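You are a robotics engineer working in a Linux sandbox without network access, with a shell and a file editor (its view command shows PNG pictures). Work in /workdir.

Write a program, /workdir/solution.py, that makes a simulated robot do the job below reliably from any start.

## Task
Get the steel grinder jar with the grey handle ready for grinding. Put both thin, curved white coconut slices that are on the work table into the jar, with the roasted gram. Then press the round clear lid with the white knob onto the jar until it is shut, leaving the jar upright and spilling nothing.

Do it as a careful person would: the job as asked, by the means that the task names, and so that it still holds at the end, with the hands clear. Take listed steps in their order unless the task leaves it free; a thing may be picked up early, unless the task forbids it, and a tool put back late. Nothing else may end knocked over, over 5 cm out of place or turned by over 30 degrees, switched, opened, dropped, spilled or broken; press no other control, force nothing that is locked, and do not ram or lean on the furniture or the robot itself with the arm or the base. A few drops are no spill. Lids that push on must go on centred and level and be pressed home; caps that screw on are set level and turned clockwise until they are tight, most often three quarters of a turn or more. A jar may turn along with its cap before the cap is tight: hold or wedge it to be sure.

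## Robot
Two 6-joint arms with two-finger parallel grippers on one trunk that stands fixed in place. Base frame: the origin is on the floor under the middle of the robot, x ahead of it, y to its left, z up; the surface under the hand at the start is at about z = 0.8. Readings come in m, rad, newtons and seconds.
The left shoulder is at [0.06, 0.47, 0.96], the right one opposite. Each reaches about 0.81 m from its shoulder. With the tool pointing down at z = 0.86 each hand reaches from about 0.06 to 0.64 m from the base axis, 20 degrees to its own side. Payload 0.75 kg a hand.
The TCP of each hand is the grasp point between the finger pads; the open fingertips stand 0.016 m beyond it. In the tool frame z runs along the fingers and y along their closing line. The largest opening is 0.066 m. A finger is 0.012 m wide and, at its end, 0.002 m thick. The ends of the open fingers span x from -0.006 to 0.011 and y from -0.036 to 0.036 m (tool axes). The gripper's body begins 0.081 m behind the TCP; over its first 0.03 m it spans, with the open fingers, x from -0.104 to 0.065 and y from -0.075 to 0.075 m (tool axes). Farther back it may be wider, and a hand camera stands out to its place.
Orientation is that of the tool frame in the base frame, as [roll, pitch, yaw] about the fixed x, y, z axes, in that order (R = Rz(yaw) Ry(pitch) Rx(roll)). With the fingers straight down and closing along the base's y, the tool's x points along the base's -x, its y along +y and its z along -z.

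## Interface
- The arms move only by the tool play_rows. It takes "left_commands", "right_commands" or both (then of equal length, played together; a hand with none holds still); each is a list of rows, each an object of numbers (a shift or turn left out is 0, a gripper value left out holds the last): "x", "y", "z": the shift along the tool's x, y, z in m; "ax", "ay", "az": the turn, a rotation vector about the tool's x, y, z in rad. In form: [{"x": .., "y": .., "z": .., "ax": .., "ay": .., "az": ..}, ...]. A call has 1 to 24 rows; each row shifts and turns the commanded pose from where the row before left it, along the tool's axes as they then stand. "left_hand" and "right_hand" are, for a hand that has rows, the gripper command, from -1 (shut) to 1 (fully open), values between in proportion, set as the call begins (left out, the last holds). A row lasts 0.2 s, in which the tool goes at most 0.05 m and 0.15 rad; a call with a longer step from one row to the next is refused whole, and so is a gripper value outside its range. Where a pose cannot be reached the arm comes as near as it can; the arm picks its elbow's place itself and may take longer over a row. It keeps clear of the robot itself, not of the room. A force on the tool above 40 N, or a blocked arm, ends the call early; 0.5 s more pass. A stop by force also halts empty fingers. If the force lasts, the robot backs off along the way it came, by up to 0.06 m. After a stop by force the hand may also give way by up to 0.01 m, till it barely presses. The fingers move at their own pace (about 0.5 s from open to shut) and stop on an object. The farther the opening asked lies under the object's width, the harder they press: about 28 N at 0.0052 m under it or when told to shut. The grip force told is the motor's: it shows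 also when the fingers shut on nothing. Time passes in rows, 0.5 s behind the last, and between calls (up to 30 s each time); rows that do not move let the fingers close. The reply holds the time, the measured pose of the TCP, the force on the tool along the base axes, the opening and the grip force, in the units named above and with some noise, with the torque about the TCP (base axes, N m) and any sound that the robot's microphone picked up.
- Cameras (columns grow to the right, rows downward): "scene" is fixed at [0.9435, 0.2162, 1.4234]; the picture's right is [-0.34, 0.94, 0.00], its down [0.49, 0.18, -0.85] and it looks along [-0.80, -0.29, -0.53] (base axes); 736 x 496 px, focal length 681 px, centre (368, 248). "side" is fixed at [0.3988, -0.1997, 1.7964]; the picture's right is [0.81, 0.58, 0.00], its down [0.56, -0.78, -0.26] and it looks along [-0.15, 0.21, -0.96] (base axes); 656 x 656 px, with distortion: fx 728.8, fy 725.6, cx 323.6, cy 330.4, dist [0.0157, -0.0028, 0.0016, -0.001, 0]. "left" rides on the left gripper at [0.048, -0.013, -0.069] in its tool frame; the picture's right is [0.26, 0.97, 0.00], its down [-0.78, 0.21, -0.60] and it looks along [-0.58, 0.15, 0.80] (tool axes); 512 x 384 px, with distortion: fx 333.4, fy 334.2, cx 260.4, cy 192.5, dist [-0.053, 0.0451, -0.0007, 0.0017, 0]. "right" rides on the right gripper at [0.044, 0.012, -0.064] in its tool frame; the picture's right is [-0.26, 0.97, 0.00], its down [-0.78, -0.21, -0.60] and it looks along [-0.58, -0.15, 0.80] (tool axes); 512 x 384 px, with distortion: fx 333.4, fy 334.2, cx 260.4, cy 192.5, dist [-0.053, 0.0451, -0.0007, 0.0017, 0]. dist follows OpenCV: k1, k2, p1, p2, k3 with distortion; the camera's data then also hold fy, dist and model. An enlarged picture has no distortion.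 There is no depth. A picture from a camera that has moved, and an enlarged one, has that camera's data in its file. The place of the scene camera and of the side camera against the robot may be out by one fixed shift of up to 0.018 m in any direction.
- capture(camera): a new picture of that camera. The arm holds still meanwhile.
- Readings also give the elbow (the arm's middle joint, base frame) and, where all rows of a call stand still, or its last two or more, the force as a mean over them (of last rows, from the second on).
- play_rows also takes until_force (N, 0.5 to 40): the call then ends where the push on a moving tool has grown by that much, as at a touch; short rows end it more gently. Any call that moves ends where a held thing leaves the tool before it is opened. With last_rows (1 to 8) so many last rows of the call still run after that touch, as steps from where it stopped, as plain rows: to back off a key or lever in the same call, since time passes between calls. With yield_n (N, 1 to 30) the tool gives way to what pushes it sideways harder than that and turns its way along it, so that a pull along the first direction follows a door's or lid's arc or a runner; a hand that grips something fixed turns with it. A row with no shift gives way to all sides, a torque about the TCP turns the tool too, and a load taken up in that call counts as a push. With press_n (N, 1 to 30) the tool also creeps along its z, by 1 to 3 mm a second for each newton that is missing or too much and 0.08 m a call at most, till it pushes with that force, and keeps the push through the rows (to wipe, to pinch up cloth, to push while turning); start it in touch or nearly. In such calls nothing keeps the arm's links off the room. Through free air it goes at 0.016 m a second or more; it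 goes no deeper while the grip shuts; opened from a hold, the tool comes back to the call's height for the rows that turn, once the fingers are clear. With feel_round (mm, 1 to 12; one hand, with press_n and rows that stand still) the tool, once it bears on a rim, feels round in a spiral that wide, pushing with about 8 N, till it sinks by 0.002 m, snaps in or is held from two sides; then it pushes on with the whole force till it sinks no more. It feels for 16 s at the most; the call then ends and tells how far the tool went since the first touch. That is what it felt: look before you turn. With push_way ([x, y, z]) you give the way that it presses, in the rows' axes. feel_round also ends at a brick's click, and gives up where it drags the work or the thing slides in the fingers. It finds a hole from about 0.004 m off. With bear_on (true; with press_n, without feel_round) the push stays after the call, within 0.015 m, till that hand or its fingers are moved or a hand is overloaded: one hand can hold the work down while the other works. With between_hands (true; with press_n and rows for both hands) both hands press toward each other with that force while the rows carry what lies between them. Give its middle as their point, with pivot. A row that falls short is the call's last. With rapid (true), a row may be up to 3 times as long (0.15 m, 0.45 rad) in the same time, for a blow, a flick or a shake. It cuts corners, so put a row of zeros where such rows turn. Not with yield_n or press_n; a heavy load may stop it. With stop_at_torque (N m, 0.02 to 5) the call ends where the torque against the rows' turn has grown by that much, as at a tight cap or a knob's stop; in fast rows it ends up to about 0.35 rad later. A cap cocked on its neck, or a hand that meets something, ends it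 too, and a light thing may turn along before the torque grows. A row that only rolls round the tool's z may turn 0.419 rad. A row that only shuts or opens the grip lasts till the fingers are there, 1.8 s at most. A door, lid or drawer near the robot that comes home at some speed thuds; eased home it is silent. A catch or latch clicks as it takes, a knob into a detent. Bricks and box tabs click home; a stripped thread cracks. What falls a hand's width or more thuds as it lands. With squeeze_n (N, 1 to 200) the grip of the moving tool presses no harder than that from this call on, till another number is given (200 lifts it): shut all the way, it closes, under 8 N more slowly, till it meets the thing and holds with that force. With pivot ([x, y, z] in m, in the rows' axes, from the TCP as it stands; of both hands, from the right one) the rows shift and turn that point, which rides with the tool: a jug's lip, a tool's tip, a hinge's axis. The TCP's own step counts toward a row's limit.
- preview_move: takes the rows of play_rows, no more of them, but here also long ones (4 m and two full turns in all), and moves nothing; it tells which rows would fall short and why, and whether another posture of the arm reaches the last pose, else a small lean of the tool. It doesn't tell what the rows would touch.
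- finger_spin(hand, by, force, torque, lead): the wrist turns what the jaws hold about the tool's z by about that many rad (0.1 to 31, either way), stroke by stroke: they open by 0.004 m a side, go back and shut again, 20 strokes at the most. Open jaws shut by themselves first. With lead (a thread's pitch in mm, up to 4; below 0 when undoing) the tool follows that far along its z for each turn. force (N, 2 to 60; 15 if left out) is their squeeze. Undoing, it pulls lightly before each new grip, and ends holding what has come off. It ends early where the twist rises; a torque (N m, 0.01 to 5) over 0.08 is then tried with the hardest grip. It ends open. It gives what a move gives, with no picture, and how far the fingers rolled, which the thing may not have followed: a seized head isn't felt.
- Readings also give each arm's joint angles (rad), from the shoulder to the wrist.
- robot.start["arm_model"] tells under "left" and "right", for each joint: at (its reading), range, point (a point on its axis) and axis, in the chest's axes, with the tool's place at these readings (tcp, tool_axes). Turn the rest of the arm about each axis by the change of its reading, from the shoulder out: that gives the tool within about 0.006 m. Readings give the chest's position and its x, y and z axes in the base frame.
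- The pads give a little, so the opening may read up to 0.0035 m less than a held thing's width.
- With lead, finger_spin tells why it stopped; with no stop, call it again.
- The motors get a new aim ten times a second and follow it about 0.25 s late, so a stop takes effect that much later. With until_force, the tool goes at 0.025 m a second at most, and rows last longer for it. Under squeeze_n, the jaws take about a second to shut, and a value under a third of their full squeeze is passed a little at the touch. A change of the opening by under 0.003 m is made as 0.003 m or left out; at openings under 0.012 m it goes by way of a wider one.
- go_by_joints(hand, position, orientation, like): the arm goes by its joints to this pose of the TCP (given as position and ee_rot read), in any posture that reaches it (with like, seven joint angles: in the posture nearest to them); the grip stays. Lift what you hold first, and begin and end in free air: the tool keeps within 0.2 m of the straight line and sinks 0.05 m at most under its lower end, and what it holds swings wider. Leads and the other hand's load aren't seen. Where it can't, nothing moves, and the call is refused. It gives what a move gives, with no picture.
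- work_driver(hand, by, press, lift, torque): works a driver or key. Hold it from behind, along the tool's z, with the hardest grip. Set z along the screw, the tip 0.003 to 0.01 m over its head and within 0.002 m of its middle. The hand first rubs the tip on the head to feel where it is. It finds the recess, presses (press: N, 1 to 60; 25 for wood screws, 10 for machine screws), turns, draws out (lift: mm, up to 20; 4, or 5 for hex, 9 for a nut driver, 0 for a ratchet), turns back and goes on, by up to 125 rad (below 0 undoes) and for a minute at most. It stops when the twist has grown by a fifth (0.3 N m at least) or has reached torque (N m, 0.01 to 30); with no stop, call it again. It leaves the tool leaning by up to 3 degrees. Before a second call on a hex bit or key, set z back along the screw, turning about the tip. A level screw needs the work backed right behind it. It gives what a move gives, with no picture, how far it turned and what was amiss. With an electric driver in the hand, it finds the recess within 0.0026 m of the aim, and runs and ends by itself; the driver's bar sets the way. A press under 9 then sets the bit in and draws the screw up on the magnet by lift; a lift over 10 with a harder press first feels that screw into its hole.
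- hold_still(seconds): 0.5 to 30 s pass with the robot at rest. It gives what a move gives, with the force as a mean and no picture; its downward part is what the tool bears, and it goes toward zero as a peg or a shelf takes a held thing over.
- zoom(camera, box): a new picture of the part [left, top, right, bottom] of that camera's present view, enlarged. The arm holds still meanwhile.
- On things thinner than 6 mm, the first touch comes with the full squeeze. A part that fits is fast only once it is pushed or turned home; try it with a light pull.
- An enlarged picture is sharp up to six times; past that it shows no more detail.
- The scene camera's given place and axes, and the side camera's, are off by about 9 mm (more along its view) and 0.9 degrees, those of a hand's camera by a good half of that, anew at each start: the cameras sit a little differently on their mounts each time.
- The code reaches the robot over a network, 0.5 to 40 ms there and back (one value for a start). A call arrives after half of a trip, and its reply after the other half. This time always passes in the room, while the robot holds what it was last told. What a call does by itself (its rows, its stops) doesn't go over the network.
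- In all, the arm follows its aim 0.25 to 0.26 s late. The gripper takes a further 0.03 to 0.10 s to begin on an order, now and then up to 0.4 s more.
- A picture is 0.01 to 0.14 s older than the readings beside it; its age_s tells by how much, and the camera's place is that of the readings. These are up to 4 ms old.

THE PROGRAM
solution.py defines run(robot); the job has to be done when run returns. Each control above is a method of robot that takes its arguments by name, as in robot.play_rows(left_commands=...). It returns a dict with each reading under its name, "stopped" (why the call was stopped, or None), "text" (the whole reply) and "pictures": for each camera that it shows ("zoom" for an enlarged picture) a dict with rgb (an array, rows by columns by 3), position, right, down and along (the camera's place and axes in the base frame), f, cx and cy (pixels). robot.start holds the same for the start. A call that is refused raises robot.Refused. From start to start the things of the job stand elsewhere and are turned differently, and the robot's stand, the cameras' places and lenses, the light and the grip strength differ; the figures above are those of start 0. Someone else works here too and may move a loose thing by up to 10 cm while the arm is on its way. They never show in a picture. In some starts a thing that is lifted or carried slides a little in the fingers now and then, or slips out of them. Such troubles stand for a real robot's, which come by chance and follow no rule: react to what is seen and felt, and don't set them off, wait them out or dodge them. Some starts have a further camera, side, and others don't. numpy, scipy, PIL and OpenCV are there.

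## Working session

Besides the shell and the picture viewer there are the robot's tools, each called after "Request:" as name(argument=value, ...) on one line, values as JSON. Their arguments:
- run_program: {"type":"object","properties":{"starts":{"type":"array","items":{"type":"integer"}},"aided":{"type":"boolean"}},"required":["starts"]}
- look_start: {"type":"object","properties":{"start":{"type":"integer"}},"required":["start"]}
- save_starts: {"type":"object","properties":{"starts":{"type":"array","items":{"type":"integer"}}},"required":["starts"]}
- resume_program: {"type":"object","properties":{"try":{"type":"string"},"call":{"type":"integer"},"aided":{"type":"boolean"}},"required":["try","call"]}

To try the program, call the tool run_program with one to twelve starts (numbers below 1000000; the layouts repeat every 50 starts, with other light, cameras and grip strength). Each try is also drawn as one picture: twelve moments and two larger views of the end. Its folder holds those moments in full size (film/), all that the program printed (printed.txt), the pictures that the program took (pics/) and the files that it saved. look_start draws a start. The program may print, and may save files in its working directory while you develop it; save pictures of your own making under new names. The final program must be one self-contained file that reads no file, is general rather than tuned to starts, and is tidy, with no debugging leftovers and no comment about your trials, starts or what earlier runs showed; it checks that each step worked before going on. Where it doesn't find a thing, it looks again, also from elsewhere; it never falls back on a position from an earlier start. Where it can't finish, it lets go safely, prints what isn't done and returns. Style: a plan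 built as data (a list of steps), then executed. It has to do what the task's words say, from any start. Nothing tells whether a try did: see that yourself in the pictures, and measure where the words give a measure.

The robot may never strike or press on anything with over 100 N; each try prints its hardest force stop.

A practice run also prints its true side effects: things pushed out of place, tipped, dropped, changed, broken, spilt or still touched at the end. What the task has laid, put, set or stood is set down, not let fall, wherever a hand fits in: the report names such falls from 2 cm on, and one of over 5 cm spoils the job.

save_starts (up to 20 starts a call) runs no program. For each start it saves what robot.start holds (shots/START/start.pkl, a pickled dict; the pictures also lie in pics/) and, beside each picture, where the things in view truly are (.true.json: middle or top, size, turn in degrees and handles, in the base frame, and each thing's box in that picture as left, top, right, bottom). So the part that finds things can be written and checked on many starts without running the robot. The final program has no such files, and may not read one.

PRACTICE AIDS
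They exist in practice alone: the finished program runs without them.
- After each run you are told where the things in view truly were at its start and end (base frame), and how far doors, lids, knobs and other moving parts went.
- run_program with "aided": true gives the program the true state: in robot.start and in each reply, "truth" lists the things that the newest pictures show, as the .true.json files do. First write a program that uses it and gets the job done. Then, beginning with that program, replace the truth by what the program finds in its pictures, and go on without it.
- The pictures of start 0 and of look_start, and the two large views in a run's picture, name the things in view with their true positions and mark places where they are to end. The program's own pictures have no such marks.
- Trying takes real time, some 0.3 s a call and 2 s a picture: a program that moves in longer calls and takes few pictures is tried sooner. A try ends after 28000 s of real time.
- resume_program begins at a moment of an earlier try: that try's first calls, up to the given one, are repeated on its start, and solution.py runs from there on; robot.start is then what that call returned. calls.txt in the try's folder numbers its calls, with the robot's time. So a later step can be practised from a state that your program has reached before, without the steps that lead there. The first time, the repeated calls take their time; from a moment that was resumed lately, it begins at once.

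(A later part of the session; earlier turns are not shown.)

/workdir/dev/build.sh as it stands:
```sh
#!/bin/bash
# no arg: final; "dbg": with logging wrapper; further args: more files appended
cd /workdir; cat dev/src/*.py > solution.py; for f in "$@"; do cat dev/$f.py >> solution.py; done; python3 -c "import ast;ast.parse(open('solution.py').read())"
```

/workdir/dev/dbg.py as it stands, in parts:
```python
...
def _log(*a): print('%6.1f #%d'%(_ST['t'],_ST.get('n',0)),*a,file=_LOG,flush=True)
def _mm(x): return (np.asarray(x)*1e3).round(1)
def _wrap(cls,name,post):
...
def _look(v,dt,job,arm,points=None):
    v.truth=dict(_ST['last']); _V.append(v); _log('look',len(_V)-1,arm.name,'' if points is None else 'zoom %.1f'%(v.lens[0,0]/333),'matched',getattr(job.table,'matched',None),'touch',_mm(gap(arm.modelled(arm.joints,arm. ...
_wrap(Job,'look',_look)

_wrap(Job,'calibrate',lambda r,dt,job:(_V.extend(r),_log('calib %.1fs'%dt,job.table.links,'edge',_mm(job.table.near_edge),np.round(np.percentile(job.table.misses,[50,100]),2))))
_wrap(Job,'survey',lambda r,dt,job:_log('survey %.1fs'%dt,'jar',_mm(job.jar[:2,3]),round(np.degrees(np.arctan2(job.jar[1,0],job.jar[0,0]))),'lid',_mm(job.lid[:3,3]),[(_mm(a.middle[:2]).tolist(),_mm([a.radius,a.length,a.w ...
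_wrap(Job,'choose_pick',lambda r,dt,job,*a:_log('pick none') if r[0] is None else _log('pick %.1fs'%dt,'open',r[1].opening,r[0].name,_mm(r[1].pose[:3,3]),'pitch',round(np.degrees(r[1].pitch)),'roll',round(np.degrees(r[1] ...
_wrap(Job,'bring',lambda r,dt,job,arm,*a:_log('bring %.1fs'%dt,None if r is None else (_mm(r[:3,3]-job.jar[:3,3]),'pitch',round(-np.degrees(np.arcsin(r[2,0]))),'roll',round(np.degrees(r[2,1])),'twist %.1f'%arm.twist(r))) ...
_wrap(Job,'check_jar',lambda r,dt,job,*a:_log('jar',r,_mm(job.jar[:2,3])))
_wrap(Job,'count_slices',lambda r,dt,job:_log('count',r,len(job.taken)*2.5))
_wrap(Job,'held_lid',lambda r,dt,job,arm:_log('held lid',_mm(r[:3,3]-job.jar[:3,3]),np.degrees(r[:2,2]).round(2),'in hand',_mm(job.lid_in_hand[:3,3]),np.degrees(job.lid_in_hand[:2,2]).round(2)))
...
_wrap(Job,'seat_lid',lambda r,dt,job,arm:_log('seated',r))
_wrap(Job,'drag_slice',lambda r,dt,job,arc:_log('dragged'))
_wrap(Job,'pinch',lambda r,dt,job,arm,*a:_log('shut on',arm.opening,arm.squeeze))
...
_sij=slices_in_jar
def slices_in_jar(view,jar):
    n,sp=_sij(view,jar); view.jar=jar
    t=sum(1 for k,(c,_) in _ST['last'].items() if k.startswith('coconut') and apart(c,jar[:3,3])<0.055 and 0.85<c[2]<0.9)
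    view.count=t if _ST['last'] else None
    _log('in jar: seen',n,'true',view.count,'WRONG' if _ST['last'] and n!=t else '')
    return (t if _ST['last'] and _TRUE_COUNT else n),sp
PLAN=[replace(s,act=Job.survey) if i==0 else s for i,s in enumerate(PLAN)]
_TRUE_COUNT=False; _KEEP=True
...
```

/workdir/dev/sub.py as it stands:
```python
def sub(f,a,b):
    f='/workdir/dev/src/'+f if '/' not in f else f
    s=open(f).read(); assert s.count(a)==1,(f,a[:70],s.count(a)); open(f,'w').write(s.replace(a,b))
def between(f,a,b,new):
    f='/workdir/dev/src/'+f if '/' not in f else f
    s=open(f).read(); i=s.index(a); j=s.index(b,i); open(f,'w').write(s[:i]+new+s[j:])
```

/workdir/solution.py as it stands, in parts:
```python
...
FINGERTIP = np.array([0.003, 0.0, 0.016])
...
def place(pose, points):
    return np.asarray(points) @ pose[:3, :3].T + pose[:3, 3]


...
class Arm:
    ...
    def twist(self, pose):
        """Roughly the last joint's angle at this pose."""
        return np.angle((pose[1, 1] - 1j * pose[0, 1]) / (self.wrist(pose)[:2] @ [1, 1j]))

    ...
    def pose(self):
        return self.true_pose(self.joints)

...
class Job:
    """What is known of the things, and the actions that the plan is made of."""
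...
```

```bash
cd /workdir; cat dev/src/7*
```

```text
# ----------------------------------------------------------------------------------- the job

# Poses of the left hand for looking over the table (x, y, z, heading and pitch in degrees);
# the right hand mirrors them.
SURVEY = ((0.20, 0.27, 1.10, -15, -12), (0.22, 0.08, 1.08, -15, -12), (0.38, 0.36, 1.08, -105, -10),
          (0.36, 0.20, 1.00, -95, 0), (0.50, 0.22, 1.02, 175, -10), (0.34, 0.04, 1.00, 70, -5))
SURVEY_SHIFTS = ((0.0, 0.0), (0.0, -0.03), (0.0, 0.05))     # for looking again from elsewhere
SPARE_SPOTS = box(np.arange(0.065, 0.25, 0.02), np.arange(-0.28, 0.29, 0.02), [TABLE])    # from the near edge
AROUND_RIM = cylinder((0.08, 0.09), (0.07, 0.15))
SLICES = 2
SLICE_SQUEEZE = 7.5     # a slice breaks under a firm grip
SLICE_SPAN = (0.036, 0.054)     # the openings at which the fingers hold a slice by its ends
HANDOVER_COST = 15.0
OFF_THE_LATCH = np.array([-0.0008, 0.0, 0.0])   # the latch stands close beside the lid's way down
EMPTY = 0.0007          # the opening under which the fingers hold nothing


class Job:
    """What is known of the things, and the actions that the plan is made of."""

    def __init__(self, robot):
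        self.robot = robot
        self.arms = [Arm(robot, name) for name in ("left", "right")]
        self.table = None
        self.misses = 0                 # surveys in a row that did not find everything
        self.jar = self.lid = None      # poses of their feet
        self.lid_in_hand = None
        self.lid_aim = OFF_THE_LATCH    # where the lid is aimed, from the jar's middle
        self.slices = []                # those on the table
        self.released = 0               # the slices let go over the gram
        self.loaded = 0                 # the slices known to lie in the jar
        self.parked = False

    def other(self, arm):
        return self.arms[arm is self.arms[0]]

    @property
    def snapped(self):
        return any(arm.snapped for arm in self.arms)

    @property
    def shut(self):
        """Whether the lid was heard to go home, and was last seen to sit on the jar."""
        if self.lid is None or not self.snapped:
            return False
        return np.linalg.norm(self.lid[:3, 3] - self.jar[:3, 3] - UP * SEAT) < 0.007 and tilt_of(self.lid) < 0.05

    # Looking.

    def look(self, arm, points=None):
        """A picture from a hand. A whole one is placed by the table's grain, and refines the hand's pose."""
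        view = arm.capture(points)
        view.mask_fingers()
        modelled = view.hand
        if points is None and self.table.settle(view):
            arm.touch_up = view.hand @ np.linalg.inv(modelled)
        else:
            view.hand, view.pose = arm.touch_up @ view.hand, arm.touch_up @ view.pose
        return view

    def watch(self, worker):
        """An enlarged picture of the jar's top from the hand that isn't working."""
        return self.look(self.other(worker), place(self.jar, AROUND_RIM))

    def sweep(self, arm, take):
        """Pictures of the table from all round, each made by take()."""
        self.other(arm).park()
        arm.rise()
        arm.grip(OPEN)
        ahead, aside = SURVEY_SHIFTS[self.misses % len(SURVEY_SHIFTS)]
        views = []
        for x, y, z, heading, pitch in SURVEY:
            position = x + ahead, arm.side * (y + aside), z
            arm.move(hand_pose(position, arm.side * np.radians(heading), np.radians(pitch)))
            views.append(take())
        arm.park()
        return views

    def calibrate(self):
        """Calibrates both arms on their first sweeps, and gives the pictures of these."""
        shots = []
        for arm in self.arms:
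            views = self.sweep(arm, arm.capture)
            find_mount(arm, views)
            for view in views:
                arm.locate(view)
                view.mask_fingers()
                shots.append((arm, view))
        self.table = TableMap(shots)
        return [view for _, view in shots]

    def survey(self):
        """Finds the jar, the lid and the slices anew."""
        if self.table is None:
            views = self.calibrate()
        else:
            views = [view for arm in self.arms for view in self.sweep(arm, lambda: self.look(arm))]
        self.misses += 1
        self.slices = []
        area = Grid(WORK_AREA, 0.002)
        jar, self.lid = find_jar(views, area), find_standing(views, LID_RING, area)
        if self.lid is None and self.jar is not None:
            self.lid = find_standing(views, LID_RING, Grid.around(self.jar[:2, 3], 0.06, 0.002), TABLE + SEAT, 5)
            jar = self.jar if jar is None and self.lid is not None else jar
        if jar is None or self.lid is None:
            raise Trouble(f"the {'jar' if jar is None else 'lid'} is not in sight")
        self.jar = jar
        if self.loaded < SLICES:
            hidden = place(jar, JAR_BODY), place(jar, JAR_HANDLE), place(self.lid, LID_BODY)
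            area = Grid(WORK_AREA, 0.001)
            self.slices = find_slices(paleness(views, area, hidden), area, not self.released)[:SLICES]
            counts = [self.released, SLICES - len(self.slices)]
            counts.append(self.count_slices() if any(counts) else 0)
            self.loaded = self.released = int(np.median(counts))
        if len(self.slices) + self.loaded >= SLICES:
            self.misses = 0

    def look_down(self, target):
        """Brings the hand that gets there best to look straight down on a target; gives that arm."""
        options = [option for slant, pitch in ((0, -25), (6, -20), (12, -10))
                   for option in viewpoints(target, 0.23, np.radians(slant), np.radians(pitch))]
        choices = [(cheapest(arm, options, self.jar), arm) for arm in self.arms]
        choices = [(option.cost + 3 * apart(arm.pose[:3, 3], target), option, arm) for option, arm in choices if option]
        if not choices:
            raise Trouble("no hand can look down on the jar")
        _, option, arm = min(choices, key=lambda choice: choice[0])
        self.post_watcher(arm, option.pose[:3, 3])
        arm.grip(OPEN)
        arm.travel(option.pose)
        return arm

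    def count_slices(self):
        """How many slices are to be seen in the jar."""
        for _ in range(3):
            arm = self.look_down(np.r_[self.jar[:2, 3], GRAM])
            if self.check_jar(arm):
                view = self.look(arm, place(self.jar, cylinder((0.06, GRAM - TABLE))))
                return slices_in_jar(view, self.jar)
        raise Trouble("the jar does not stay put")

    def post_watcher(self, worker, *places):
        """Brings the other hand to where it sees the jar and keeps off the worker at these places."""
        watcher, rim = self.other(worker), self.jar[:3, 3] + UP * 0.1
        options = []
        for distance, slant, pitch in ((0.4, 49, 20), (0.47, 49, 20), (0.5, 58, 28), (0.6, 62, 30)):
            for option in viewpoints(rim, distance, np.radians(slant), np.radians(pitch)):
                spot = option.pose[:3, 3]
                if all(apart(spot, each) > 0.22 and watcher.side * (spot - each)[1] > 0.15 for each in (rim, *places)):
                    cost = option.cost + 3 * apart(spot, watcher.pose[:3, 3]) - 8 * watcher.side * (spot - rim)[1]
                    options.append(replace(option, cost=cost))
        choice = cheapest(watcher, options, self.jar)
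        if choice is None:
            watcher.park()
        elif np.abs(gap(watcher.pose, choice.pose)).max() > 0.05:
            watcher.travel(choice.pose)
            watcher.grip(OPEN)
            self.look(watcher)

    def check_jar(self, worker):
        """Measures the jar anew with both hands' cameras; tells whether it has stayed where it was."""
        before, own = self.jar, self.look(worker)
        jar = fit_band([own, self.watch(worker)], JAR_RIM, before)
        if jar is None or apart(jar[:3, 3], before[:3, 3]) > 0.004:
            views = [own, self.look(self.other(worker))]
            centre = search_band(views, JAR_RIM, Grid.around(before[:2, 3], 0.12, 0.002))[0]
            views[1] = self.look(self.other(worker), AROUND_RIM + np.r_[centre, TABLE])
            jar = find_jar(views, Grid.around(centre, 0.01, 0.002))
        if jar is None:
            raise Trouble("the jar is no longer in sight")
        self.jar = jar
        return apart(jar[:3, 3], before[:3, 3]) < 0.004

    # Picking up and putting down.

    def choose_pick(self, grasps, goals, lid):
        """The arm and the grasp by which a thing is best brought to one of goals(arm, grasp), or handed over."""
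        plans = []
        for pitch, arm in product(PITCHES, self.arms):
            least = min((cost for cost, _, _ in plans), default=np.inf)
            grasp = cheapest(arm, (each for each in grasps if each.pitch == pitch and each.cost < least), self.jar, lid)
            if grasp and grasp.cost < least:
                goal = cheapest(arm, goals(arm, grasp), self.jar)
                plans.append((grasp.cost + (goal.cost if goal else HANDOVER_COST), arm, grasp))
        return min(plans, key=lambda plan: plan[0], default=(None, None, None))[1:]

    def approach(self, arm, grasp):
        """Brings the open hand to a little over a grasp, and gives its picture from there."""
        self.post_watcher(arm, grasp.pose[:3, 3])
        arm.rise()
        arm.grip(grasp.opening)
        arm.travel(grasp.pose)
        way = arm.way_up(grasp.pose)
        arm.move(way[5], 0.03)
        open_jar_near = self.lid[2, 3] < TABLE + SEAT / 2 and apart(grasp.pose[:3, 3], self.jar[:3, 3]) < 0.3
        if open_jar_near and not self.check_jar(arm):
            raise Trouble("the jar has been moved")
        arm.move(way[3], 0.02)
        arm.move(arm.raised(grasp.pose, 0.028), 0.02)
        return self.look(arm)

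    def lift(self, arm, pitch, foot, points):
        """Lifts what is in the fingers: a thing that stands on `foot`, with this outline."""
        to_tool = np.linalg.inv(arm.pose)
        across = place(to_tool, points)[:, 1]
        to_tool = shifted(to_tool, (0.0, -(across.min() + across.max()) / 2, 0.0))      # the fingers centre it
        arm.load = Load(pitch, arm.opening, place(to_tool, foot), place(to_tool, points))
        arm.move(arm.raised(arm.pose, 0.014), 0.012, within=0.004)
        self.check_load(arm)

    @staticmethod
    def check_load(arm):
        if arm.opening < arm.load.width - 0.006:
            raise Trouble("it has slipped in the fingers")

    @staticmethod
    def let_go(arm, wider=0.012):
        arm.grip(np.clip(arm.opening + wider, 0.018, OPEN))
        arm.load = None
        arm.rise()

    def carry(self, arm, pose):
        """Brings the load to a pose, close over the table if the way is free, and else just over the jar's height."""
        way = np.linspace(arm.pose[:3, 3], pose[:3, 3], 20) * [1, 1, 0] + UP * (TABLE + 0.05)
        if clearance(way, self.jar, self.lid) > 0.05 + np.abs(arm.load.points[:, :2]).max():
            height = TABLE + 0.035
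        else:
            height = TABLE + JAR_TOP + 0.025
        for end in (arm.pose, pose):
            arm.move(arm.raised(end, height - place(end, arm.load.points)[:, 2].min()), 0.02)
        arm.move(pose, 0.02)
        self.check_load(arm)

    def spare_spots(self, shoulder, start):
        """Free spots of the table, each with a cost that grows away from `start` and out of easy reach."""
        for spot in SPARE_SPOTS + [self.table.near_edge, 0.0, 0.0]:
            room = clearance(LID_BODY + spot, self.jar, self.lid)
            if room > 0.015 and all(apart(spot, arc.middle) > 0.09 for arc in self.slices):
                yield 100 * max(apart(spot, shoulder), 0.5) + 100 * max(0.05 - room, 0) + 10 * apart(spot, start), spot

    def set_down(self, arm):
        """Puts the load on a free spot of the table, within reach of the arm nearest to the jar."""
        shoulder = min((each.shoulder for each in self.arms), key=lambda point: apart(point, self.jar[:3, 3]))
        options = [Option(cost, hand_pose(spot, heading, arm.load.pitch, point=arm.load.foot))
                   for cost, spot in self.spare_spots(shoulder, arm.pose[:3, 3]) for heading in HEADINGS]
        spot = cheapest(arm, options, self.jar, self.lid, arm.load.points)
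        if spot is None:
            raise Trouble("there is no free spot to put it down")
        self.other(arm).park()
        self.carry(arm, arm.raised(spot.pose, 0.025))
        self.look(arm)
        arm.lower(shifted(spot.pose, -UP * 0.002))
        arm.ease()
        self.let_go(arm)

    def free_hands(self):
        """Puts down whatever is held, and takes the hands up."""
        for arm in self.arms:
            arm.play([arm.command] * 5)
            if arm.load is not None and arm.opening > EMPTY and arm.squeeze > 1.5 and not self.shut:
                self.set_down(arm)
            elif arm.load is not None or arm.squeeze > 1.5:
                self.let_go(arm)
            arm.rise()

    # The slices.

    def awkward(self, spot, arm):
        """How hard it would be for an arm to get a slice from this spot of the table."""
        spot = np.r_[spot[:2], TABLE]
        room = min([clearance(spot[None], self.jar, self.lid)] + [apart(spot, arc.middle) for arc in self.slices])
        return 100 * np.maximum([0.08 - room, apart(spot, arm.shoulder) - 0.54,
                                 2 * (self.table.near_edge + 0.09 - spot[0])], 0).sum()

    def drops(self, arm, start, load):
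        """The poses for laying a slice on the gram, dearer where it would be hard to get back if it fell on the way."""
        risks = {}
        for drop in slice_drops(self.jar, load):
            climb, gate = (place(pose, FINGERTIP) for pose in drop.way)
            if (key := tuple(np.round(climb[:2] / 0.015))) not in risks:
                spots = np.vstack([np.linspace(start, climb, 5), np.linspace(climb, gate, 3)])
                risks[key] = 10 * apart(start, climb) + 0.25 * sum(self.awkward(spot, arm) for spot in spots)
            yield replace(drop, cost=drop.cost + risks[key])

    def come_to_slice(self, arm, option, arc):
        if not shows_slice(self.approach(arm, option), arc):
            raise Trouble("the slice is no longer where it was")

    @staticmethod
    def land(arm, pose):
        if arm.touch_down(shifted(pose, -UP * 0.002)) > 0.0055:
            raise Trouble("a finger has landed on something")

    def pinch(self, arm, grasp):
        """Brings the fingertips down at both ends of a slice, and shuts them gently."""
        for _ in range(4):
            self.land(arm, grasp.pose)
            if abs((np.linalg.inv(grasp.pose) @ arm.pose)[0, 3]) < 0.0028:
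                arm.grip(SLICE_SPAN[0] - 0.006, SLICE_SQUEEZE)
                if arm.opening < SLICE_SPAN[0]:
                    raise Trouble("the fingers have missed the slice")
                if arm.opening < SLICE_SPAN[1]:
                    return
                arm.grip(grasp.opening)
            arm.move(arm.raised(grasp.pose, 0.012), 0.012)
        raise Trouble("the fingers do not close on the slice")

    def push_slice(self, arc):
        """Pushes a slice that no upright hand can get at toward where one can."""
        def pushes(arm):
            room = min(clearance(arc.line, self.jar, self.lid), ROOM)
            for shift in np.vstack([length * direction(HEADINGS) for length in (0.04, 0.07, 0.1)]):
                gain = self.awkward(arc.middle, arm) - self.awkward(arc.middle + shift, arm)
                swept = np.linspace(arc.line, arc.line + shift, 8).reshape(-1, 3)
                if gain > 0.5 and clearance(swept, self.jar, self.lid) > room - 0.002:
                    yield from slice_pushes(arc, shift, 10 * np.linalg.norm(shift) - gain)

        choices = [(cheapest(arm, pushes(arm), self.jar, self.lid), arm) for arm in self.arms]
        choices = [(push.cost + self.awkward(arc.middle, arm), push, arm) for push, arm in choices if push]
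        if not choices:
            raise Trouble("no hand can get at the slice")
        _, push, arm = min(choices, key=lambda choice: choice[0])
        self.come_to_slice(arm, push, arc)
        self.land(arm, push.pose)
        skim = UP * ((arm.pose - push.pose)[2, 3] + 0.001)
        arm.move(shifted(push.pose, skim), 0.008, within=0.0008)
        for pose in push.way:
            arm.move(shifted(pose, skim), 0.008)
        arm.rise()

    def lay_slice(self, arm, drop):
        """Takes a slice from beside the jar over its rim, and lets it go over the gram."""
        gate = over_the_rim(self.jar, drop.pose, arm.load, GATE)
        arm.move(gate, 0.015, within=0.0015)
        arm.move(over_the_rim(self.jar, drop.pose, arm.load, 0.052), 0.012)
        self.check_load(arm)
        self.released += 1
        for pose in way_in(self.jar, drop.pose, arm.load):
            arm.move(pose, 0.012)
        if arm.lower(drop.pose, 0.005) > 0.015:
            raise Trouble("the hand does not get down to the gram")
        self.let_go(arm, drop.opening - arm.opening)

    def load_slice(self):
        """Brings one slice from the table onto the gram, or else to where it is easier to get at."""
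        def drops(arm, grasp):
            outline = place(np.linalg.inv(grasp.pose), arc.outline)
            return self.drops(arm, arc.middle, Load(grasp.pitch, 0.05, FINGERTIP, outline))

        if not self.slices:
            raise Trouble("no slice is in sight on the table")
        arc = self.slices.pop(0)
        arm, grasp = self.choose_pick(list(slice_grasps(arc)), drops, self.lid)
        if arm is None:
            return self.push_slice(arc)
        self.come_to_slice(arm, grasp, arc)
        self.pinch(arm, grasp)
        self.lift(arm, grasp.pitch, arc.middle, arc.outline)
        for _ in range(3):
            drop = cheapest(arm, self.drops(arm, arm.pose[:3, 3], arm.load), self.jar, self.lid, arm.load.points)
            if drop is None:
                return self.set_down(arm)
            self.post_watcher(arm, arm.pose[:3, 3], drop.way[0][:3, 3])
            self.carry(arm, drop.way[0])
            before = self.jar
            if self.check_jar(arm):
                self.lay_slice(arm, replace(drop, pose=shifted(drop.pose, (self.jar - before)[:3, 3])))
                self.loaded = min(self.count_slices(), self.released)
                return
        raise Trouble("the jar does not stay put")

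    # The lid.

    def seats(self, arm, grasp):
        """The hand's poses with the lid, held by this grasp, on the jar."""
        return knob_grasps(frame(position=self.jar[:3, 3] + UP * SEAT), [grasp.pitch])

    def take_lid(self):
        """Lifts the lid by its knob; gives the arm and the grasp."""
        arm, grasp = self.choose_pick(list(knob_grasps(self.lid, PITCHES)), self.seats, None)
        if arm is None:
            raise Trouble("no hand can get at the lid")
        lid = fit_band([self.approach(arm, grasp)], LID_RING, self.lid, 3)
        if lid is None:
            raise Trouble("the lid is no longer where it was")
        pose = shifted(grasp.pose, lid[:3, 3] - self.lid[:3, 3])
        if arm.lower(pose) > 0.003:
            raise Trouble("a finger has landed on something")
        arm.move(pose, 0.012, within=0.0015)
        arm.grip(0.0)
        if not 0.022 < arm.opening < 0.035:
            raise Trouble("the fingers have missed the lid's knob")
        self.lid_in_hand, self.lid = np.linalg.inv(arm.pose) @ lid, None
        self.lift(arm, grasp.pitch, lid[:3, 3], place(lid, LID_BODY))
        arm.rise()
        return arm, grasp

    def bring_lid(self, arm, grasp):
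        """Carries the lid to a little over the jar, wherever that now is; tells whether the arm reaches there."""
        for _ in range(3):
            seat = cheapest(arm, self.seats(arm, grasp), self.jar)
            if seat is None:
                return False
            self.post_watcher(arm)
            arm.travel(seat.pose)
            arm.move(arm.raised(seat.pose, 0.04), 0.02)
            self.check_load(arm)
            if self.check_jar(arm):
                return True
        raise Trouble("the jar does not stay put")

    def held_lid(self, arm):
        """The lid's pose: its tilt as the other hand sees it, its place as this one does."""
        self.check_load(arm)
        own, other = self.look(arm), self.watch(arm)
        lid = fit_band([own, other], LID_RING, own.hand @ self.lid_in_hand, 5, (0.012, 0.005, 0.002))
        if lid is None:
            raise Trouble("the lid does not show in the fingers")
        for view, free in ((other, 5), (own, 3)):
            refined = fit_band([view], LID_RING, lid, free, (0.003, 0.002))
            lid = lid if refined is None else refined
        self.lid_in_hand = np.linalg.inv(own.hand) @ lid
        return lid

    def seated_hand(self, arm, shift):
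        """The hand's pose, turned as little as may be, that holds the lid level and so far off its seat."""
        lid = self.held_lid(arm)
        change = np.r_[self.jar[:3, 3] + UP * SEAT + shift - lid[:3, 3], np.cross(lid[:3, 2], UP)]
        return nudge(change, lid[:3, 3]) @ arm.pose

    def seat_lid(self, arm):
        """Lowers the lid until its skirt is inside the jar's rim; tells whether it got there.

        A lid that catches on the rim leans toward the side that it has to go to. One that stays
        level has met the latch.
        """
        aside = self.jar[:3, :3] @ self.lid_aim
        for height in (0.02, 0.011):
            arm.move(self.seated_hand(arm, aside + UP * height), 0.012, within=0.0015)
        arm.lower(self.seated_hand(arm, aside), 0.002)
        lid = np.linalg.inv(self.jar) @ self.held_lid(arm)
        if lid[2, 3] + LID_RING.radius * tilt_of(lid) < JAR_TOP - 0.0007:
            return True
        way = lid[:3, 2] * [1, 1, 0] if tilt_of(lid) > 0.025 else OFF_THE_LATCH
        self.lid_aim = self.lid_aim + 0.001 * way / np.linalg.norm(way)
        arm.ease()
        return False

    def press(self, arm):
        """Presses straight down, harder and harder, until the lid snaps home or the arm nears its limit."""
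        start = arm.pose
        for _ in range(14):
            if self.snapped or arm.force[2] > 28 or np.linalg.norm(arm.force) > 35:
                break
            arm.move(shifted(start, UP * (arm.pose[2, 3] - start[2, 3] - 0.004)), 0.012)
        arm.ease()

    def close_jar(self):
        """Takes the lid by its knob, sets it on the jar and presses it home."""
        arm, grasp = self.take_lid()
        self.lid_aim = OFF_THE_LATCH
        for each in self.arms:
            each.snapped = False
        for _ in range(5):
            if not self.bring_lid(arm, grasp):
                return self.set_down(arm)
            try:
                if self.seat_lid(arm):
                    self.press(arm)
            except Trouble as trouble:
                self.check_load(arm)
                print(f"while setting the lid on: {trouble}")
            if self.snapped:
                break
        else:
            raise Trouble("the lid does not go home")
        self.lid = frame(position=self.jar[:3, 3] + UP * SEAT)
        self.let_go(arm)
        arm = self.look_down(self.lid[:3, 3] - UP * 0.04)
        self.lid = fit_band([self.look(arm), self.watch(arm)], LID_RING, self.lid, 5, (0.01, 0.005, 0.002))

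    def clear_hands(self):
        for arm in self.arms:
            arm.park()
        self.parked = True


@dataclass(frozen=True)
class Step:
    name: str
    act: object
    done: object
    tries: int


PLAN = [
    Step("find the jar, its lid and the slices", Job.survey, lambda job: job.lid is not None and job.slices, 4),
    Step("put the first slice into the jar", Job.load_slice, lambda job: job.loaded >= 1, 14),
    Step("put the second slice into the jar", Job.load_slice, lambda job: job.loaded >= 2, 14),
    Step("press the lid shut", Job.close_jar, lambda job: job.shut, 6),
    Step("take the hands clear", Job.clear_hands, lambda job: job.parked, 2),
]


def carry_out(job, step):
    """Tries a step until its check holds; before each further try, looks at everything anew."""
    for attempt in range(step.tries):
        try:
            if attempt:
                job.free_hands()
                job.survey()
            if not step.done(job):
                step.act(job)
            if step.done(job):
                return True
        except (Trouble, job.robot.Refused) as trouble:
            print(f"{step.name}: {trouble}")
    return False


def run(robot):
    job = Job(robot)
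    for index, step in enumerate(PLAN):
        if not carry_out(job, step):
            for tidy_up in (job.free_hands, job.clear_hands):
                try:
                    tidy_up()
                except (Trouble, robot.Refused) as trouble:
                    print(f"while stopping: {trouble}")
            print("Not done: " + "; ".join(later.name for later in PLAN[index:]) + ".")
            return
    print("Done: both slices are in the jar and its lid is shut.")
```

```bash
cd /workdir; cp dev/dbg.py dev/dbg_v4.py; python3 - <<'E'
import sys
sys.path.insert(0,'dev')
from sub import sub, between
f='dev/dbg.py'
sub(f,"""_log('calib %.1fs'%dt,job.table.links,'edge',_mm(job.table.near_edge),np.round(np.percentile(job.table.misses,[50,100]),2))""","""_log('calib %.1fs'%dt,'edge',_mm(job.table.near_edge))""")
s=open(f).read().split('\n')
out=[]
for l in s:
    if l.startswith("_wrap(Job,'bring',"):
        out.append("_wrap(Job,'bring_lid',lambda r,dt,job,arm,*a:_log('bring %.1fs'%dt,r))")
        out.append("_wrap(Job,'carry',lambda r,dt,job,arm,p:_log('carried',_mm(place(p,FINGERTIP)-job.jar[:3,3]),'pitch',round(-np.degrees(np.arcsin(p[2,0]))),'roll',round(np.degrees(p[2,1])),'twist %.1f'%arm.twist(p)))")
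        out.append("_wrap(Job,'lay_slice',lambda r,dt,job,arm,d:_log('laid',_mm(d.pose[:3,3]-job.jar[:3,3]),'cost %.1f'%d.cost))")
        out.append("_wrap(Job,'lift',lambda r,dt,job,arm,*a:_log('lifted',arm.opening))")
    elif l.startswith("_wrap(Job,'count_slices'"): out.append("_wrap(Job,'count_slices',lambda r,dt,job:_log('count',r))")
    elif l.startswith("_wrap(Job,'drag_slice'"): out.append("_wrap(Job,'push_slice',lambda r,dt,job,arc:_log('pushed'))")
    else: out.append(l)
open(f,'w').write('\n'.join(out))
sub(f,"n,sp=_sij(view,jar)","n=_sij(view,jar)")
sub(f,"return (t if _ST['last'] and _TRUE_COUNT else n),sp","return t if _ST['last'] and _TRUE_COUNT else n")
sub(f,"'matched',getattr(job.table,'matched',None),","")
sub(f,"PLAN=[replace(s,act=Job.survey) if i==0 else s for i,s in enumerate(PLAN)]","PLAN=[replace(s,act=getattr(Job,s.act.__name__ if s.act.__name__!='g' else 'survey')) for s in PLAN]")
E
cat > dev/sm.sh <<'E'
#!/bin/bash
for r in "$@"; do echo "== $r $(python3 /workdir/dev/speck.py $r | cut -d' ' -f2- | sed 's/(\[[^]]*\], [0-9]*, [2-7][0-9]),\? \?//g')"; grep "shut on\|!!\|pick\|pushed\|set down\|seated\|pressed\|WRONG\|survey\|bring\|jar False\|touched\|carried\|laid" /workdir/runs/$r/log.txt | python3 -c "
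import sys,re
out=[]
for l in sys.stdin:
    p=l.split(); n=p[1]; k=p[2]; r=' '.join(p[3:])
    if k=='survey': out.append('S%d'%r.count('(['))
    elif k=='pick': out.append('| pick '+('none' if r=='none' else p[6][0]+re.search(r'pitch (\S+)',r).group(1)+' c'+p[-1]))
    elif k=='touched': out.append('fz'+p[-1])
    elif k=='shut': out.append('w%.1f g%s'%(float(p[4])*1e3,p[5]))
    elif k=='carried': out.append('carried p%s r%s'%re.search(r'pitch (\S+) roll (\S+)',r).groups())
    elif k=='laid': out.append('laid z'+re.search(r'(\S+) ?\]',r).group(1))
    elif k=='pressed': out.append('pressed '+p[3]+' '+p[-1])
    elif k=='!!': out.append(n+' !!'+r[:70])
    else: out.append(k+' '+r[:30])
print(' '.join(out))"; done
E
dev/build.sh dbg; python3 -c "
import solution; print([ (s.name,s.act.__name__) for s in solution.PLAN])"; rm -f log.txt; cat dev/speck.py; cat dev/lg.sh
```

```text
[('find the jar, its lid and the slices', 'g'), ('put the first slice into the jar', 'load_slice'), ('put the second slice into the jar', 'load_slice'), ('press the lid shut', 'close_jar'), ('take the hands clear', 'clear_hands')]
import sys,glob,cv2,numpy as np
def specks(run):
    fs=sorted(glob.glob(f'/workdir/runs/{run}/film/*.png'))
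    a,b=(cv2.imread(f).astype('f4') for f in (fs[0],fs[-1]))
    d=cv2.GaussianBlur((b-a)[...,1],(0,0),0.8)
    top=cv2.morphologyEx(d,cv2.MORPH_TOPHAT,np.ones((7,7)))
    busy=cv2.blur(np.abs(cv2.medianBlur(d,5)),(15,15))
    m=(top>22)&(d>22)&(busy<5)
    n,l,st,c=cv2.connectedComponentsWithStats(m.astype('u1'))
    return [(c[i].round().astype(int).tolist(),int(st[i,4]),int(top[l==i].max())) for i in range(1,n)],fs[-1]
if __name__=='__main__':
    for r in sys.argv[1:]: print(r,specks(r)[0])
#!/bin/bash
# lg.sh RUN FROM TO : log lines between two calls
awk -v a=$2 -v b=$3 '{n=substr($2,2)+0} n>=a&&n<=b' /workdir/runs/$1/log.txt | grep -v " look \|  fit " | sed "s/\['stops so far.*//" | cut -c1-150
```

Request:
run_program(starts=[0,1,4,5,9,14,16,19,24,27], aided=true)

```text
start 0: the program ran to its end; ended at 517 s after 271 calls; force stops 0; side effects: none; picture: runs/046_start0/film.png
truly, at the start (base frame, m): coconut slice middle [0.488, -0.195, 0.803], turned -31.0 degrees; grinder jar middle [0.295, 0.026, 0.856], turned 11.0 degrees; coconut slice middle [0.281, -0.123, 0.803], turned 107.0 degrees; lid latch middle [0.223, 0.012, 0.904], slid to 0.0 (shut 0.0, open 0.009); jar spindle middle [0.317, 0.03, 0.831], turned to -0.0 degrees (shut 0.0, open 360.0); grinder jar lid middle [0.39, 0.2, 0.823], turned -90.0 degrees
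truly, at the end (base frame, m): coconut slice middle [0.321, 0.024, 0.861], turned 7.0 degrees; grinder jar middle [0.295, 0.027, 0.856], turned 12.0 degrees; coconut slice middle [0.326, 0.002, 0.859], turned -167.0 degrees; dough ball middle [0.549, -0.486, 0.816]; dough ball middle [0.555, -0.41, 0.816]; small steel plate middle [0.575, -0.45, 0.809], turned -90.0 degrees
truly, parts that move: lid latch slides from 0 (shut) to 9 (open) mm: 0 at the start, 0 to 0 on the way, 0 at the end; jar spindle turns from 0 (shut) to 360 (open) degrees: -0 at the start, -0 to -0 on the way, 0 at the end
put the second slice into the jar: the right arm was stopped in row 1 (right hand): the held thing left the tool; the commanded pose is now the measured one
Done: both slices are in the jar and its lid is shut.

start 1: the program ran to its end; ended at 3537 s after 1678 calls; force stops 0; side effects: none; picture: runs/046_start1/film.png
truly, at the start (base frame, m): coconut slice middle [0.4, -0.024, 0.803], turned 178.0 degrees; grinder jar middle [0.386, 0.095, 0.856], turned -170.0 degrees; coconut slice middle [0.29, -0.095, 0.803], turned -27.0 degrees; lid latch middle [0.458, 0.106, 0.904], slid to 0.0 (shut 0.0, open 0.009); jar spindle middle [0.363, 0.091, 0.831], turned to -0.0 degrees (shut 0.0, open 360.0); grinder jar lid middle [0.39, 0.25, 0.823], turned -90.0 degrees; tablespoon middle [0.621, -0.095, 0.809], turned -101.0 degrees
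truly, at the end (base frame, m): coconut slice middle [0.283, -0.041, 0.803], turned -175.0 degrees; grinder jar middle [0.386, 0.095, 0.856], turned -170.0 degrees; coconut slice middle [0.373, 0.116, 0.857], turned -157.0 degrees; grinder jar lid middle [0.39, 0.25, 0.823], turned -90.0 degrees; dough ball middle [0.549, -0.436, 0.816]; steel bowl middle [0.565, 0.6, 0.828], turned -90.0 degrees; dough ball middle [0.555, -0.36, 0.816]; small steel plate middle [0.575, -0.4, 0.809], turned -90.0 degrees
truly, parts that move: lid latch slides from 0 (shut) to 9 (open) mm: 0 at the start, 0 to 0 on the way, 0 at the end; jar spindle turns from 0 (shut) to 360 (open) degrees: -0 at the start, -0.1 to -0 on the way, -0.1 at the end; kitchen scale tare button slides from 0 (shut) to 2 (open) mm: -0 at the start, -0 to -0 on the way, -0 at the end
Not done: put the second slice into the jar; press the lid shut; take the hands clear.

start 4: the program ran to its end; ended at 1443 s after 669 calls; force stops 0; side effects: coconut slice was let fall 3 cm into its place; picture: runs/046_start4/film.png
truly, at the start (base frame, m): coconut slice middle [0.469, -0.041, 0.803], turned -49.0 degrees; grinder jar middle [0.291, 0.013, 0.856], turned 177.0 degrees; coconut slice middle [0.25, -0.143, 0.803], turned -125.0 degrees; lid latch middle [0.364, 0.009, 0.904], slid to 0.0 (shut 0.0, open 0.009); jar spindle middle [0.268, 0.014, 0.831], turned to -0.0 degrees (shut 0.0, open 360.0); grinder jar lid middle [0.39, 0.2, 0.823], turned -90.0 degrees
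truly, at the end (base frame, m): coconut slice middle [0.266, 0.004, 0.859], turned -54.0 degrees; grinder jar middle [0.289, 0.015, 0.856], turned 177.0 degrees; coconut slice middle [0.289, -0.004, 0.859], turned -116.0 degrees; dough ball middle [0.549, -0.486, 0.816]; dough ball middle [0.555, -0.41, 0.816]; small steel plate middle [0.575, -0.45, 0.809], turned -90.0 degrees; dough ball middle [0.614, -0.451, 0.817]
truly, parts that move: lid latch slides from 0 (shut) to 9 (open) mm: 0 at the start, 0 to 0 on the way, 0 at the end; jar spindle turns from 0 (shut) to 360 (open) degrees: -0 at the start, -0 to -0 on the way, -0 at the end
put the first slice into the jar: the right arm was stopped in row 7 (right hand): the held thing left the tool; the commanded pose is now the measured one
put the first slice into the jar: the right arm was stopped in row 12 (right hand): the held thing left the tool; the commanded pose is now the measured one
put the first slice into the jar: the right arm was stopped in row 9 (right hand): the held thing left the tool; the commanded pose is now the measured one
put the first slice into the jar: the fingers have missed the slice
put the second slice into the jar: the right arm was stopped in row 10 (right hand): the held thing left the tool; the commanded pose is now the measured one
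put the second slice into the jar: the right arm was stopped in row 8 (right hand): the held thing left the tool; the commanded pose is now the measured one
Done: both slices are in the jar and its lid is shut.

start 5: the program did not end by itself; ended at 1297 s after 569 calls; force stops 0; side effects: coconut was dropped, not set down; coconut slice was let fall 10 cm into its place; picture: runs/046_start5/film.png
truly, at the start (base frame, m): coconut slice middle [0.478, -0.08, 0.803], turned 108.0 degrees; grinder jar middle [0.383, 0.1, 0.856], turned 180.0 degrees; coconut slice middle [0.42, -0.163, 0.803], turned -75.0 degrees; lid latch middle [0.456, 0.1, 0.904], slid to 0.0 (shut 0.0, open 0.009); jar spindle middle [0.36, 0.1, 0.831], turned to -0.0 degrees (shut 0.0, open 360.0); grinder jar lid middle [0.44, 0.25, 0.823], turned -90.0 degrees
truly, at the end (base frame, m): coconut slice middle [0.327, -0.084, 0.803], turned 123.0 degrees; grinder jar middle [0.383, 0.1, 0.856], turned -180.0 degrees; coconut slice middle [0.376, 0.008, 0.801], turned -177.0 degrees; dough ball middle [0.605, -0.36, 0.816]; tablespoon middle [0.671, -0.095, 0.809], turned -101.0 degrees; small steel plate middle [0.625, -0.4, 0.809], turned -90.0 degrees; dough ball middle [0.599, -0.436, 0.816]; dough ball middle [0.664, -0.401, 0.817]; lid latch middle [0.456, 0.1, 0.904], slid to 0.0 (shut 0.0, open 0.009); jar spindle middle [0.36, 0.1, 0.831], turned to 0.0 degrees (shut 0.0, open 360.0); grinder jar lid middle [0.44, 0.25, 0.823], turned -90.0 degrees
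truly, parts that move: lid latch slides from 0 (shut) to 9 (open) mm: 0 at the start, 0 to 0 on the way, 0 at the end; jar spindle turns from 0 (shut) to 360 (open) degrees: -0 at the start, -0 to -0 on the way, 0 at the end
put the first slice into the jar: the right arm was stopped in row 10 (right hand): the held thing left the tool; the commanded pose is now the measured one
put the first slice into the jar: the right arm was stopped in row 21 (right hand): the held thing left the tool; the commanded pose is now the measured one
put the first slice into the jar: the right arm was stopped in row 24 (right hand): the held thing left the tool; the commanded pose is now the measured one
put the first slice into the jar: it has slipped in the fingers
put the first slice into the jar: the right arm was stopped in row 13 (right hand): the held thing left the tool; the commanded pose is now the measured one

start 9: the program did not end by itself; ended at 1288 s after 599 calls; force stops 0; side effects: none; picture: runs/046_start9/film.png
truly, at the start (base frame, m): coconut slice middle [0.488, -0.102, 0.803], turned 47.0 degrees; grinder jar middle [0.401, 0.091, 0.856], turned 177.0 degrees; coconut slice middle [0.378, -0.19, 0.803], turned 178.0 degrees; lid latch middle [0.474, 0.086, 0.904], slid to 0.0 (shut 0.0, open 0.009); jar spindle middle [0.378, 0.092, 0.831], turned to -0.0 degrees (shut 0.0, open 360.0); grinder jar lid middle [0.44, 0.25, 0.823], turned -90.0 degrees
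truly, at the end (base frame, m): coconut slice middle [0.322, -0.081, 0.803], turned 54.0 degrees; grinder jar middle [0.401, 0.091, 0.856], turned 177.0 degrees; coconut slice middle [0.382, 0.088, 0.859], turned 175.0 degrees; dough ball middle [0.605, -0.36, 0.816]; small steel plate middle [0.625, -0.4, 0.809], turned -90.0 degrees; grinder jar lid middle [0.44, 0.25, 0.823], turned -90.0 degrees
truly, parts that move: lid latch slides from 0 (shut) to 9 (open) mm: 0 at the start, 0 to 0 on the way, 0 at the end; jar spindle turns from 0 (shut) to 360 (open) degrees: -0 at the start, -0 to -0 on the way, -0 at the end
put the second slice into the jar: the right arm was stopped in row 4 (right hand): the held thing left the tool; the commanded pose is now the measured one

start 14: the program ran to its end; ended at 1289 s after 625 calls; force stops 0; side effects: none; picture: runs/046_start14/film.png
truly, at the start (base frame, m): coconut slice middle [0.465, -0.186, 0.803], turned 36.0 degrees; grinder jar middle [0.444, -0.036, 0.856], turned 128.0 degrees; coconut slice middle [0.287, -0.211, 0.803], turned -123.0 degrees; lid latch middle [0.489, -0.094, 0.904], slid to 0.0 (shut 0.0, open 0.009); jar spindle middle [0.43, -0.018, 0.831], turned to -0.0 degrees (shut 0.0, open 360.0); grinder jar lid middle [0.39, 0.2, 0.823], turned -90.0 degrees
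truly, at the end (base frame, m): coconut slice middle [0.429, -0.027, 0.859], turned -167.0 degrees; grinder jar middle [0.444, -0.036, 0.856], turned 128.0 degrees; coconut slice middle [0.425, -0.049, 0.858], turned 159.0 degrees; dough ball middle [0.549, -0.486, 0.816]; dough ball middle [0.555, -0.41, 0.816]; steel bowl middle [0.565, 0.55, 0.828], turned -90.0 degrees; small steel plate middle [0.575, -0.45, 0.809], turned -90.0 degrees; dough ball middle [0.614, -0.451, 0.817]
truly, parts that move: lid latch slides from 0 (shut) to 9 (open) mm: 0 at the start, 0 to 0 on the way, 0 at the end; jar spindle turns from 0 (shut) to 360 (open) degrees: -0 at the start, -0 to -0 on the way, -0 at the end; pulse button slides from 0 (shut) to 4 (open) mm: -0 at the start, -0 to -0 on the way, -0 at the end; speed dial turns from 0 (shut) to 135 (open) degrees: 0 at the start, 0 to 0 on the way, 0 at the end
put the second slice into the jar: the right arm was stopped in row 14 (right hand): the held thing left the tool; the commanded pose is now the measured one
put the second slice into the jar: the right arm was stopped in row 12 (right hand): the held thing left the tool; the commanded pose is now the measured one
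put the second slice into the jar: the right arm was stopped in row 20 (right hand): the held thing left the tool; the commanded pose is now the measured one
while setting the lid on: the left arm cannot reach [ 0.421 -0.02   0.966]
while setting the lid on: the left arm cannot reach [ 0.421 -0.02   0.966]
while setting the lid on: the left arm cannot reach [ 0.421 -0.019  0.966]
while setting the lid on: the left arm cannot reach [ 0.421 -0.02   0.966]
while setting the lid on: the left arm cannot reach [ 0.421 -0.02   0.966]
press the lid shut: the lid does not go home
Done: both slices are in the jar and its lid is shut.

start 16: the program ran to its end; ended at 543 s after 311 calls; force stops 0; side effects: coconut slice was let fall 2 cm into its place; picture: runs/046_start16/film.png
truly, at the start (base frame, m): coconut slice middle [0.51, -0.063, 0.803], turned 2.0 degrees; grinder jar middle [0.282, 0.031, 0.856], turned 94.0 degrees; coconut slice middle [0.251, -0.197, 0.803], turned -10.0 degrees; lid latch middle [0.287, -0.042, 0.904], slid to 0.0 (shut 0.0, open 0.009); jar spindle middle [0.281, 0.054, 0.831], turned to -0.0 degrees (shut 0.0, open 360.0); grinder jar lid middle [0.39, 0.2, 0.823], turned -90.0 degrees
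truly, at the end (base frame, m): coconut slice middle [0.292, 0.059, 0.858], turned 89.0 degrees; grinder jar middle [0.281, 0.036, 0.856], turned 94.0 degrees; coconut slice middle [0.257, 0.08, 0.858], turned -128.0 degrees; dough ball middle [0.549, -0.486, 0.816]; steel bowl middle [0.565, 0.55, 0.828], turned -90.0 degrees; dough ball middle [0.555, -0.41, 0.816]; kitchen scale tare button middle [0.517, 0.706, 0.819], slid to -0.0 (shut 0.0, open 0.002); small steel plate middle [0.575, -0.45, 0.809], turned -90.0 degrees; dough ball middle [0.614, -0.451, 0.817]
truly, parts that move: lid latch slides from 0 (shut) to 9 (open) mm: 0 at the start, 0 to 0 on the way, 0 at the end; jar spindle turns from 0 (shut) to 360 (open) degrees: -0 at the start, -0 to -0 on the way, 0 at the end; speed dial turns from 0 (shut) to 135 (open) degrees: 0 at the start, 0 to 0 on the way, 0 at the end; kitchen scale tare button slides from 0 (shut) to 2 (open) mm: -0 at the start, -0 to -0 on the way, -0 at the end
Done: both slices are in the jar and its lid is shut.

start 19: the program ran to its end; ended at 2925 s after 1358 calls; force stops 0; side effects: none; picture: runs/046_start19/film.png
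truly, at the start (base frame, m): coconut slice middle [0.401, -0.132, 0.803], turned 94.0 degrees; grinder jar middle [0.34, 0.102, 0.856], turned 3.0 degrees; coconut slice middle [0.296, -0.12, 0.803], turned -69.0 degrees; lid latch middle [0.267, 0.099, 0.904], slid to 0.0 (shut 0.0, open 0.009); jar spindle middle [0.363, 0.103, 0.831], turned to -0.0 degrees (shut 0.0, open 360.0); grinder jar lid middle [0.39, 0.25, 0.823], turned -90.0 degrees
truly, at the end (base frame, m): coconut slice middle [0.279, -0.044, 0.803], turned 124.0 degrees; grinder jar middle [0.34, 0.102, 0.856], turned 3.0 degrees; coconut slice middle [0.376, 0.118, 0.856], turned 106.0 degrees; grinder jar lid middle [0.39, 0.25, 0.823], turned -90.0 degrees; dough ball middle [0.549, -0.436, 0.816]; dough ball middle [0.555, -0.36, 0.816]; small steel plate middle [0.575, -0.4, 0.809], turned -90.0 degrees; lid latch middle [0.267, 0.099, 0.904], slid to 0.0 (shut 0.0, open 0.009)
truly, parts that move: lid latch slides from 0 (shut) to 9 (open) mm: 0 at the start, 0 to 0 on the way, 0 at the end; jar spindle turns from 0 (shut) to 360 (open) degrees: -0 at the start, -0 to -0 on the way, 0 at the end
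Not done: put the second slice into the jar; press the lid shut; take the hands clear.

start 24: the program ran to its end; ended at 498 s after 263 calls; force stops 0; side effects: none; picture: runs/046_start24/film.png
truly, at the start (base frame, m): coconut slice middle [0.49, -0.144, 0.803], turned -47.0 degrees; grinder jar middle [0.296, -0.022, 0.856], turned -88.0 degrees; coconut slice middle [0.27, -0.151, 0.803], turned -134.0 degrees; lid latch middle [0.294, 0.051, 0.904], slid to 0.0 (shut 0.0, open 0.009); jar spindle middle [0.297, -0.045, 0.831], turned to -0.0 degrees (shut 0.0, open 360.0); grinder jar lid middle [0.39, 0.15, 0.823], turned -90.0 degrees; tablespoon middle [0.621, -0.195, 0.809], turned -101.0 degrees
truly, at the end (base frame, m): coconut slice middle [0.306, -0.052, 0.86], turned 40.0 degrees; grinder jar middle [0.297, -0.023, 0.856], turned -88.0 degrees; coconut slice middle [0.305, -0.066, 0.858], turned -141.0 degrees; dough ball middle [0.549, -0.536, 0.816]; kitchen scale tare button middle [0.517, 0.655, 0.819], slid to -0.0 (shut 0.0, open 0.002); dough ball middle [0.555, -0.46, 0.816]; steel bowl middle [0.565, 0.5, 0.828], turned -90.0 degrees; small steel plate middle [0.575, -0.5, 0.809], turned -90.0 degrees; dough ball middle [0.614, -0.501, 0.817]
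truly, parts that move: lid latch slides from 0 (shut) to 9 (open) mm: 0 at the start, 0 to 0 on the way, 0 at the end; jar spindle turns from 0 (shut) to 360 (open) degrees: -0 at the start, -0 to 0.1 on the way, 0.1 at the end; kitchen scale tare button slides from 0 (shut) to 2 (open) mm: -0 at the start, -0 to -0 on the way, -0 at the end; speed dial turns from 0 (shut) to 135 (open) degrees: 0 at the start, 0 to 0 on the way, 0 at the end; pulse button slides from 0 (shut) to 4 (open) mm: -0 at the start, -0 to -0 on the way, -0 at the end
Done: both slices are in the jar and its lid is shut.

start 27: the program ran to its end; ended at 2687 s after 1274 calls; force stops 0; side effects: none; picture: runs/046_start27/film.png
truly, at the start (base frame, m): coconut slice middle [0.411, -0.23, 0.803], turned 103.0 degrees; grinder jar middle [0.456, -0.031, 0.856], turned 92.0 degrees; coconut slice middle [0.286, -0.255, 0.803], turned 178.0 degrees; lid latch middle [0.458, -0.104, 0.904], slid to 0.0 (shut 0.0, open 0.009); grinder jar lid middle [0.39, 0.15, 0.823], turned -90.0 degrees; jar spindle middle [0.455, -0.008, 0.831], turned to -0.0 degrees (shut 0.0, open 360.0)
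truly, at the end (base frame, m): coconut slice middle [0.418, -0.26, 0.803], turned 34.0 degrees; grinder jar middle [0.456, -0.031, 0.856], turned 92.0 degrees; coconut slice middle [0.444, -0.014, 0.858], turned 149.0 degrees; dough ball middle [0.549, -0.536, 0.816]; kitchen scale tare button middle [0.517, 0.655, 0.819], slid to -0.0 (shut 0.0, open 0.002); dough ball middle [0.555, -0.46, 0.816]; steel bowl middle [0.565, 0.5, 0.828], turned -90.0 degrees; small steel plate middle [0.575, -0.5, 0.809], turned -90.0 degrees; dough ball middle [0.614, -0.501, 0.817]
truly, parts that move: lid latch slides from 0 (shut) to 9 (open) mm: 0 at the start, 0 to 0 on the way, 0 at the end; jar spindle turns from 0 (shut) to 360 (open) degrees: -0 at the start, -0 to -0 on the way, 0 at the end; kitchen scale tare button slides from 0 (shut) to 2 (open) mm: -0 at the start, -0 to -0 on the way, -0 at the end; pulse button slides from 0 (shut) to 4 (open) mm: -0 at the start, -0 to -0 on the way, -0 at the end; speed dial turns from 0 (shut) to 135 (open) degrees: 0 at the start, 0 to 0 on the way, 0 at the end; drive coupler turns from 0 (shut) to 360 (open) degrees: -0 at the start, -0 to -0 on the way, -0 at the end
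put the second slice into the jar: the right arm was stopped in row 3 (right hand): the held thing left the tool; the commanded pose is now the measured one
Not done: put the second slice into the jar; press the lid shut; take the hands clear.
```

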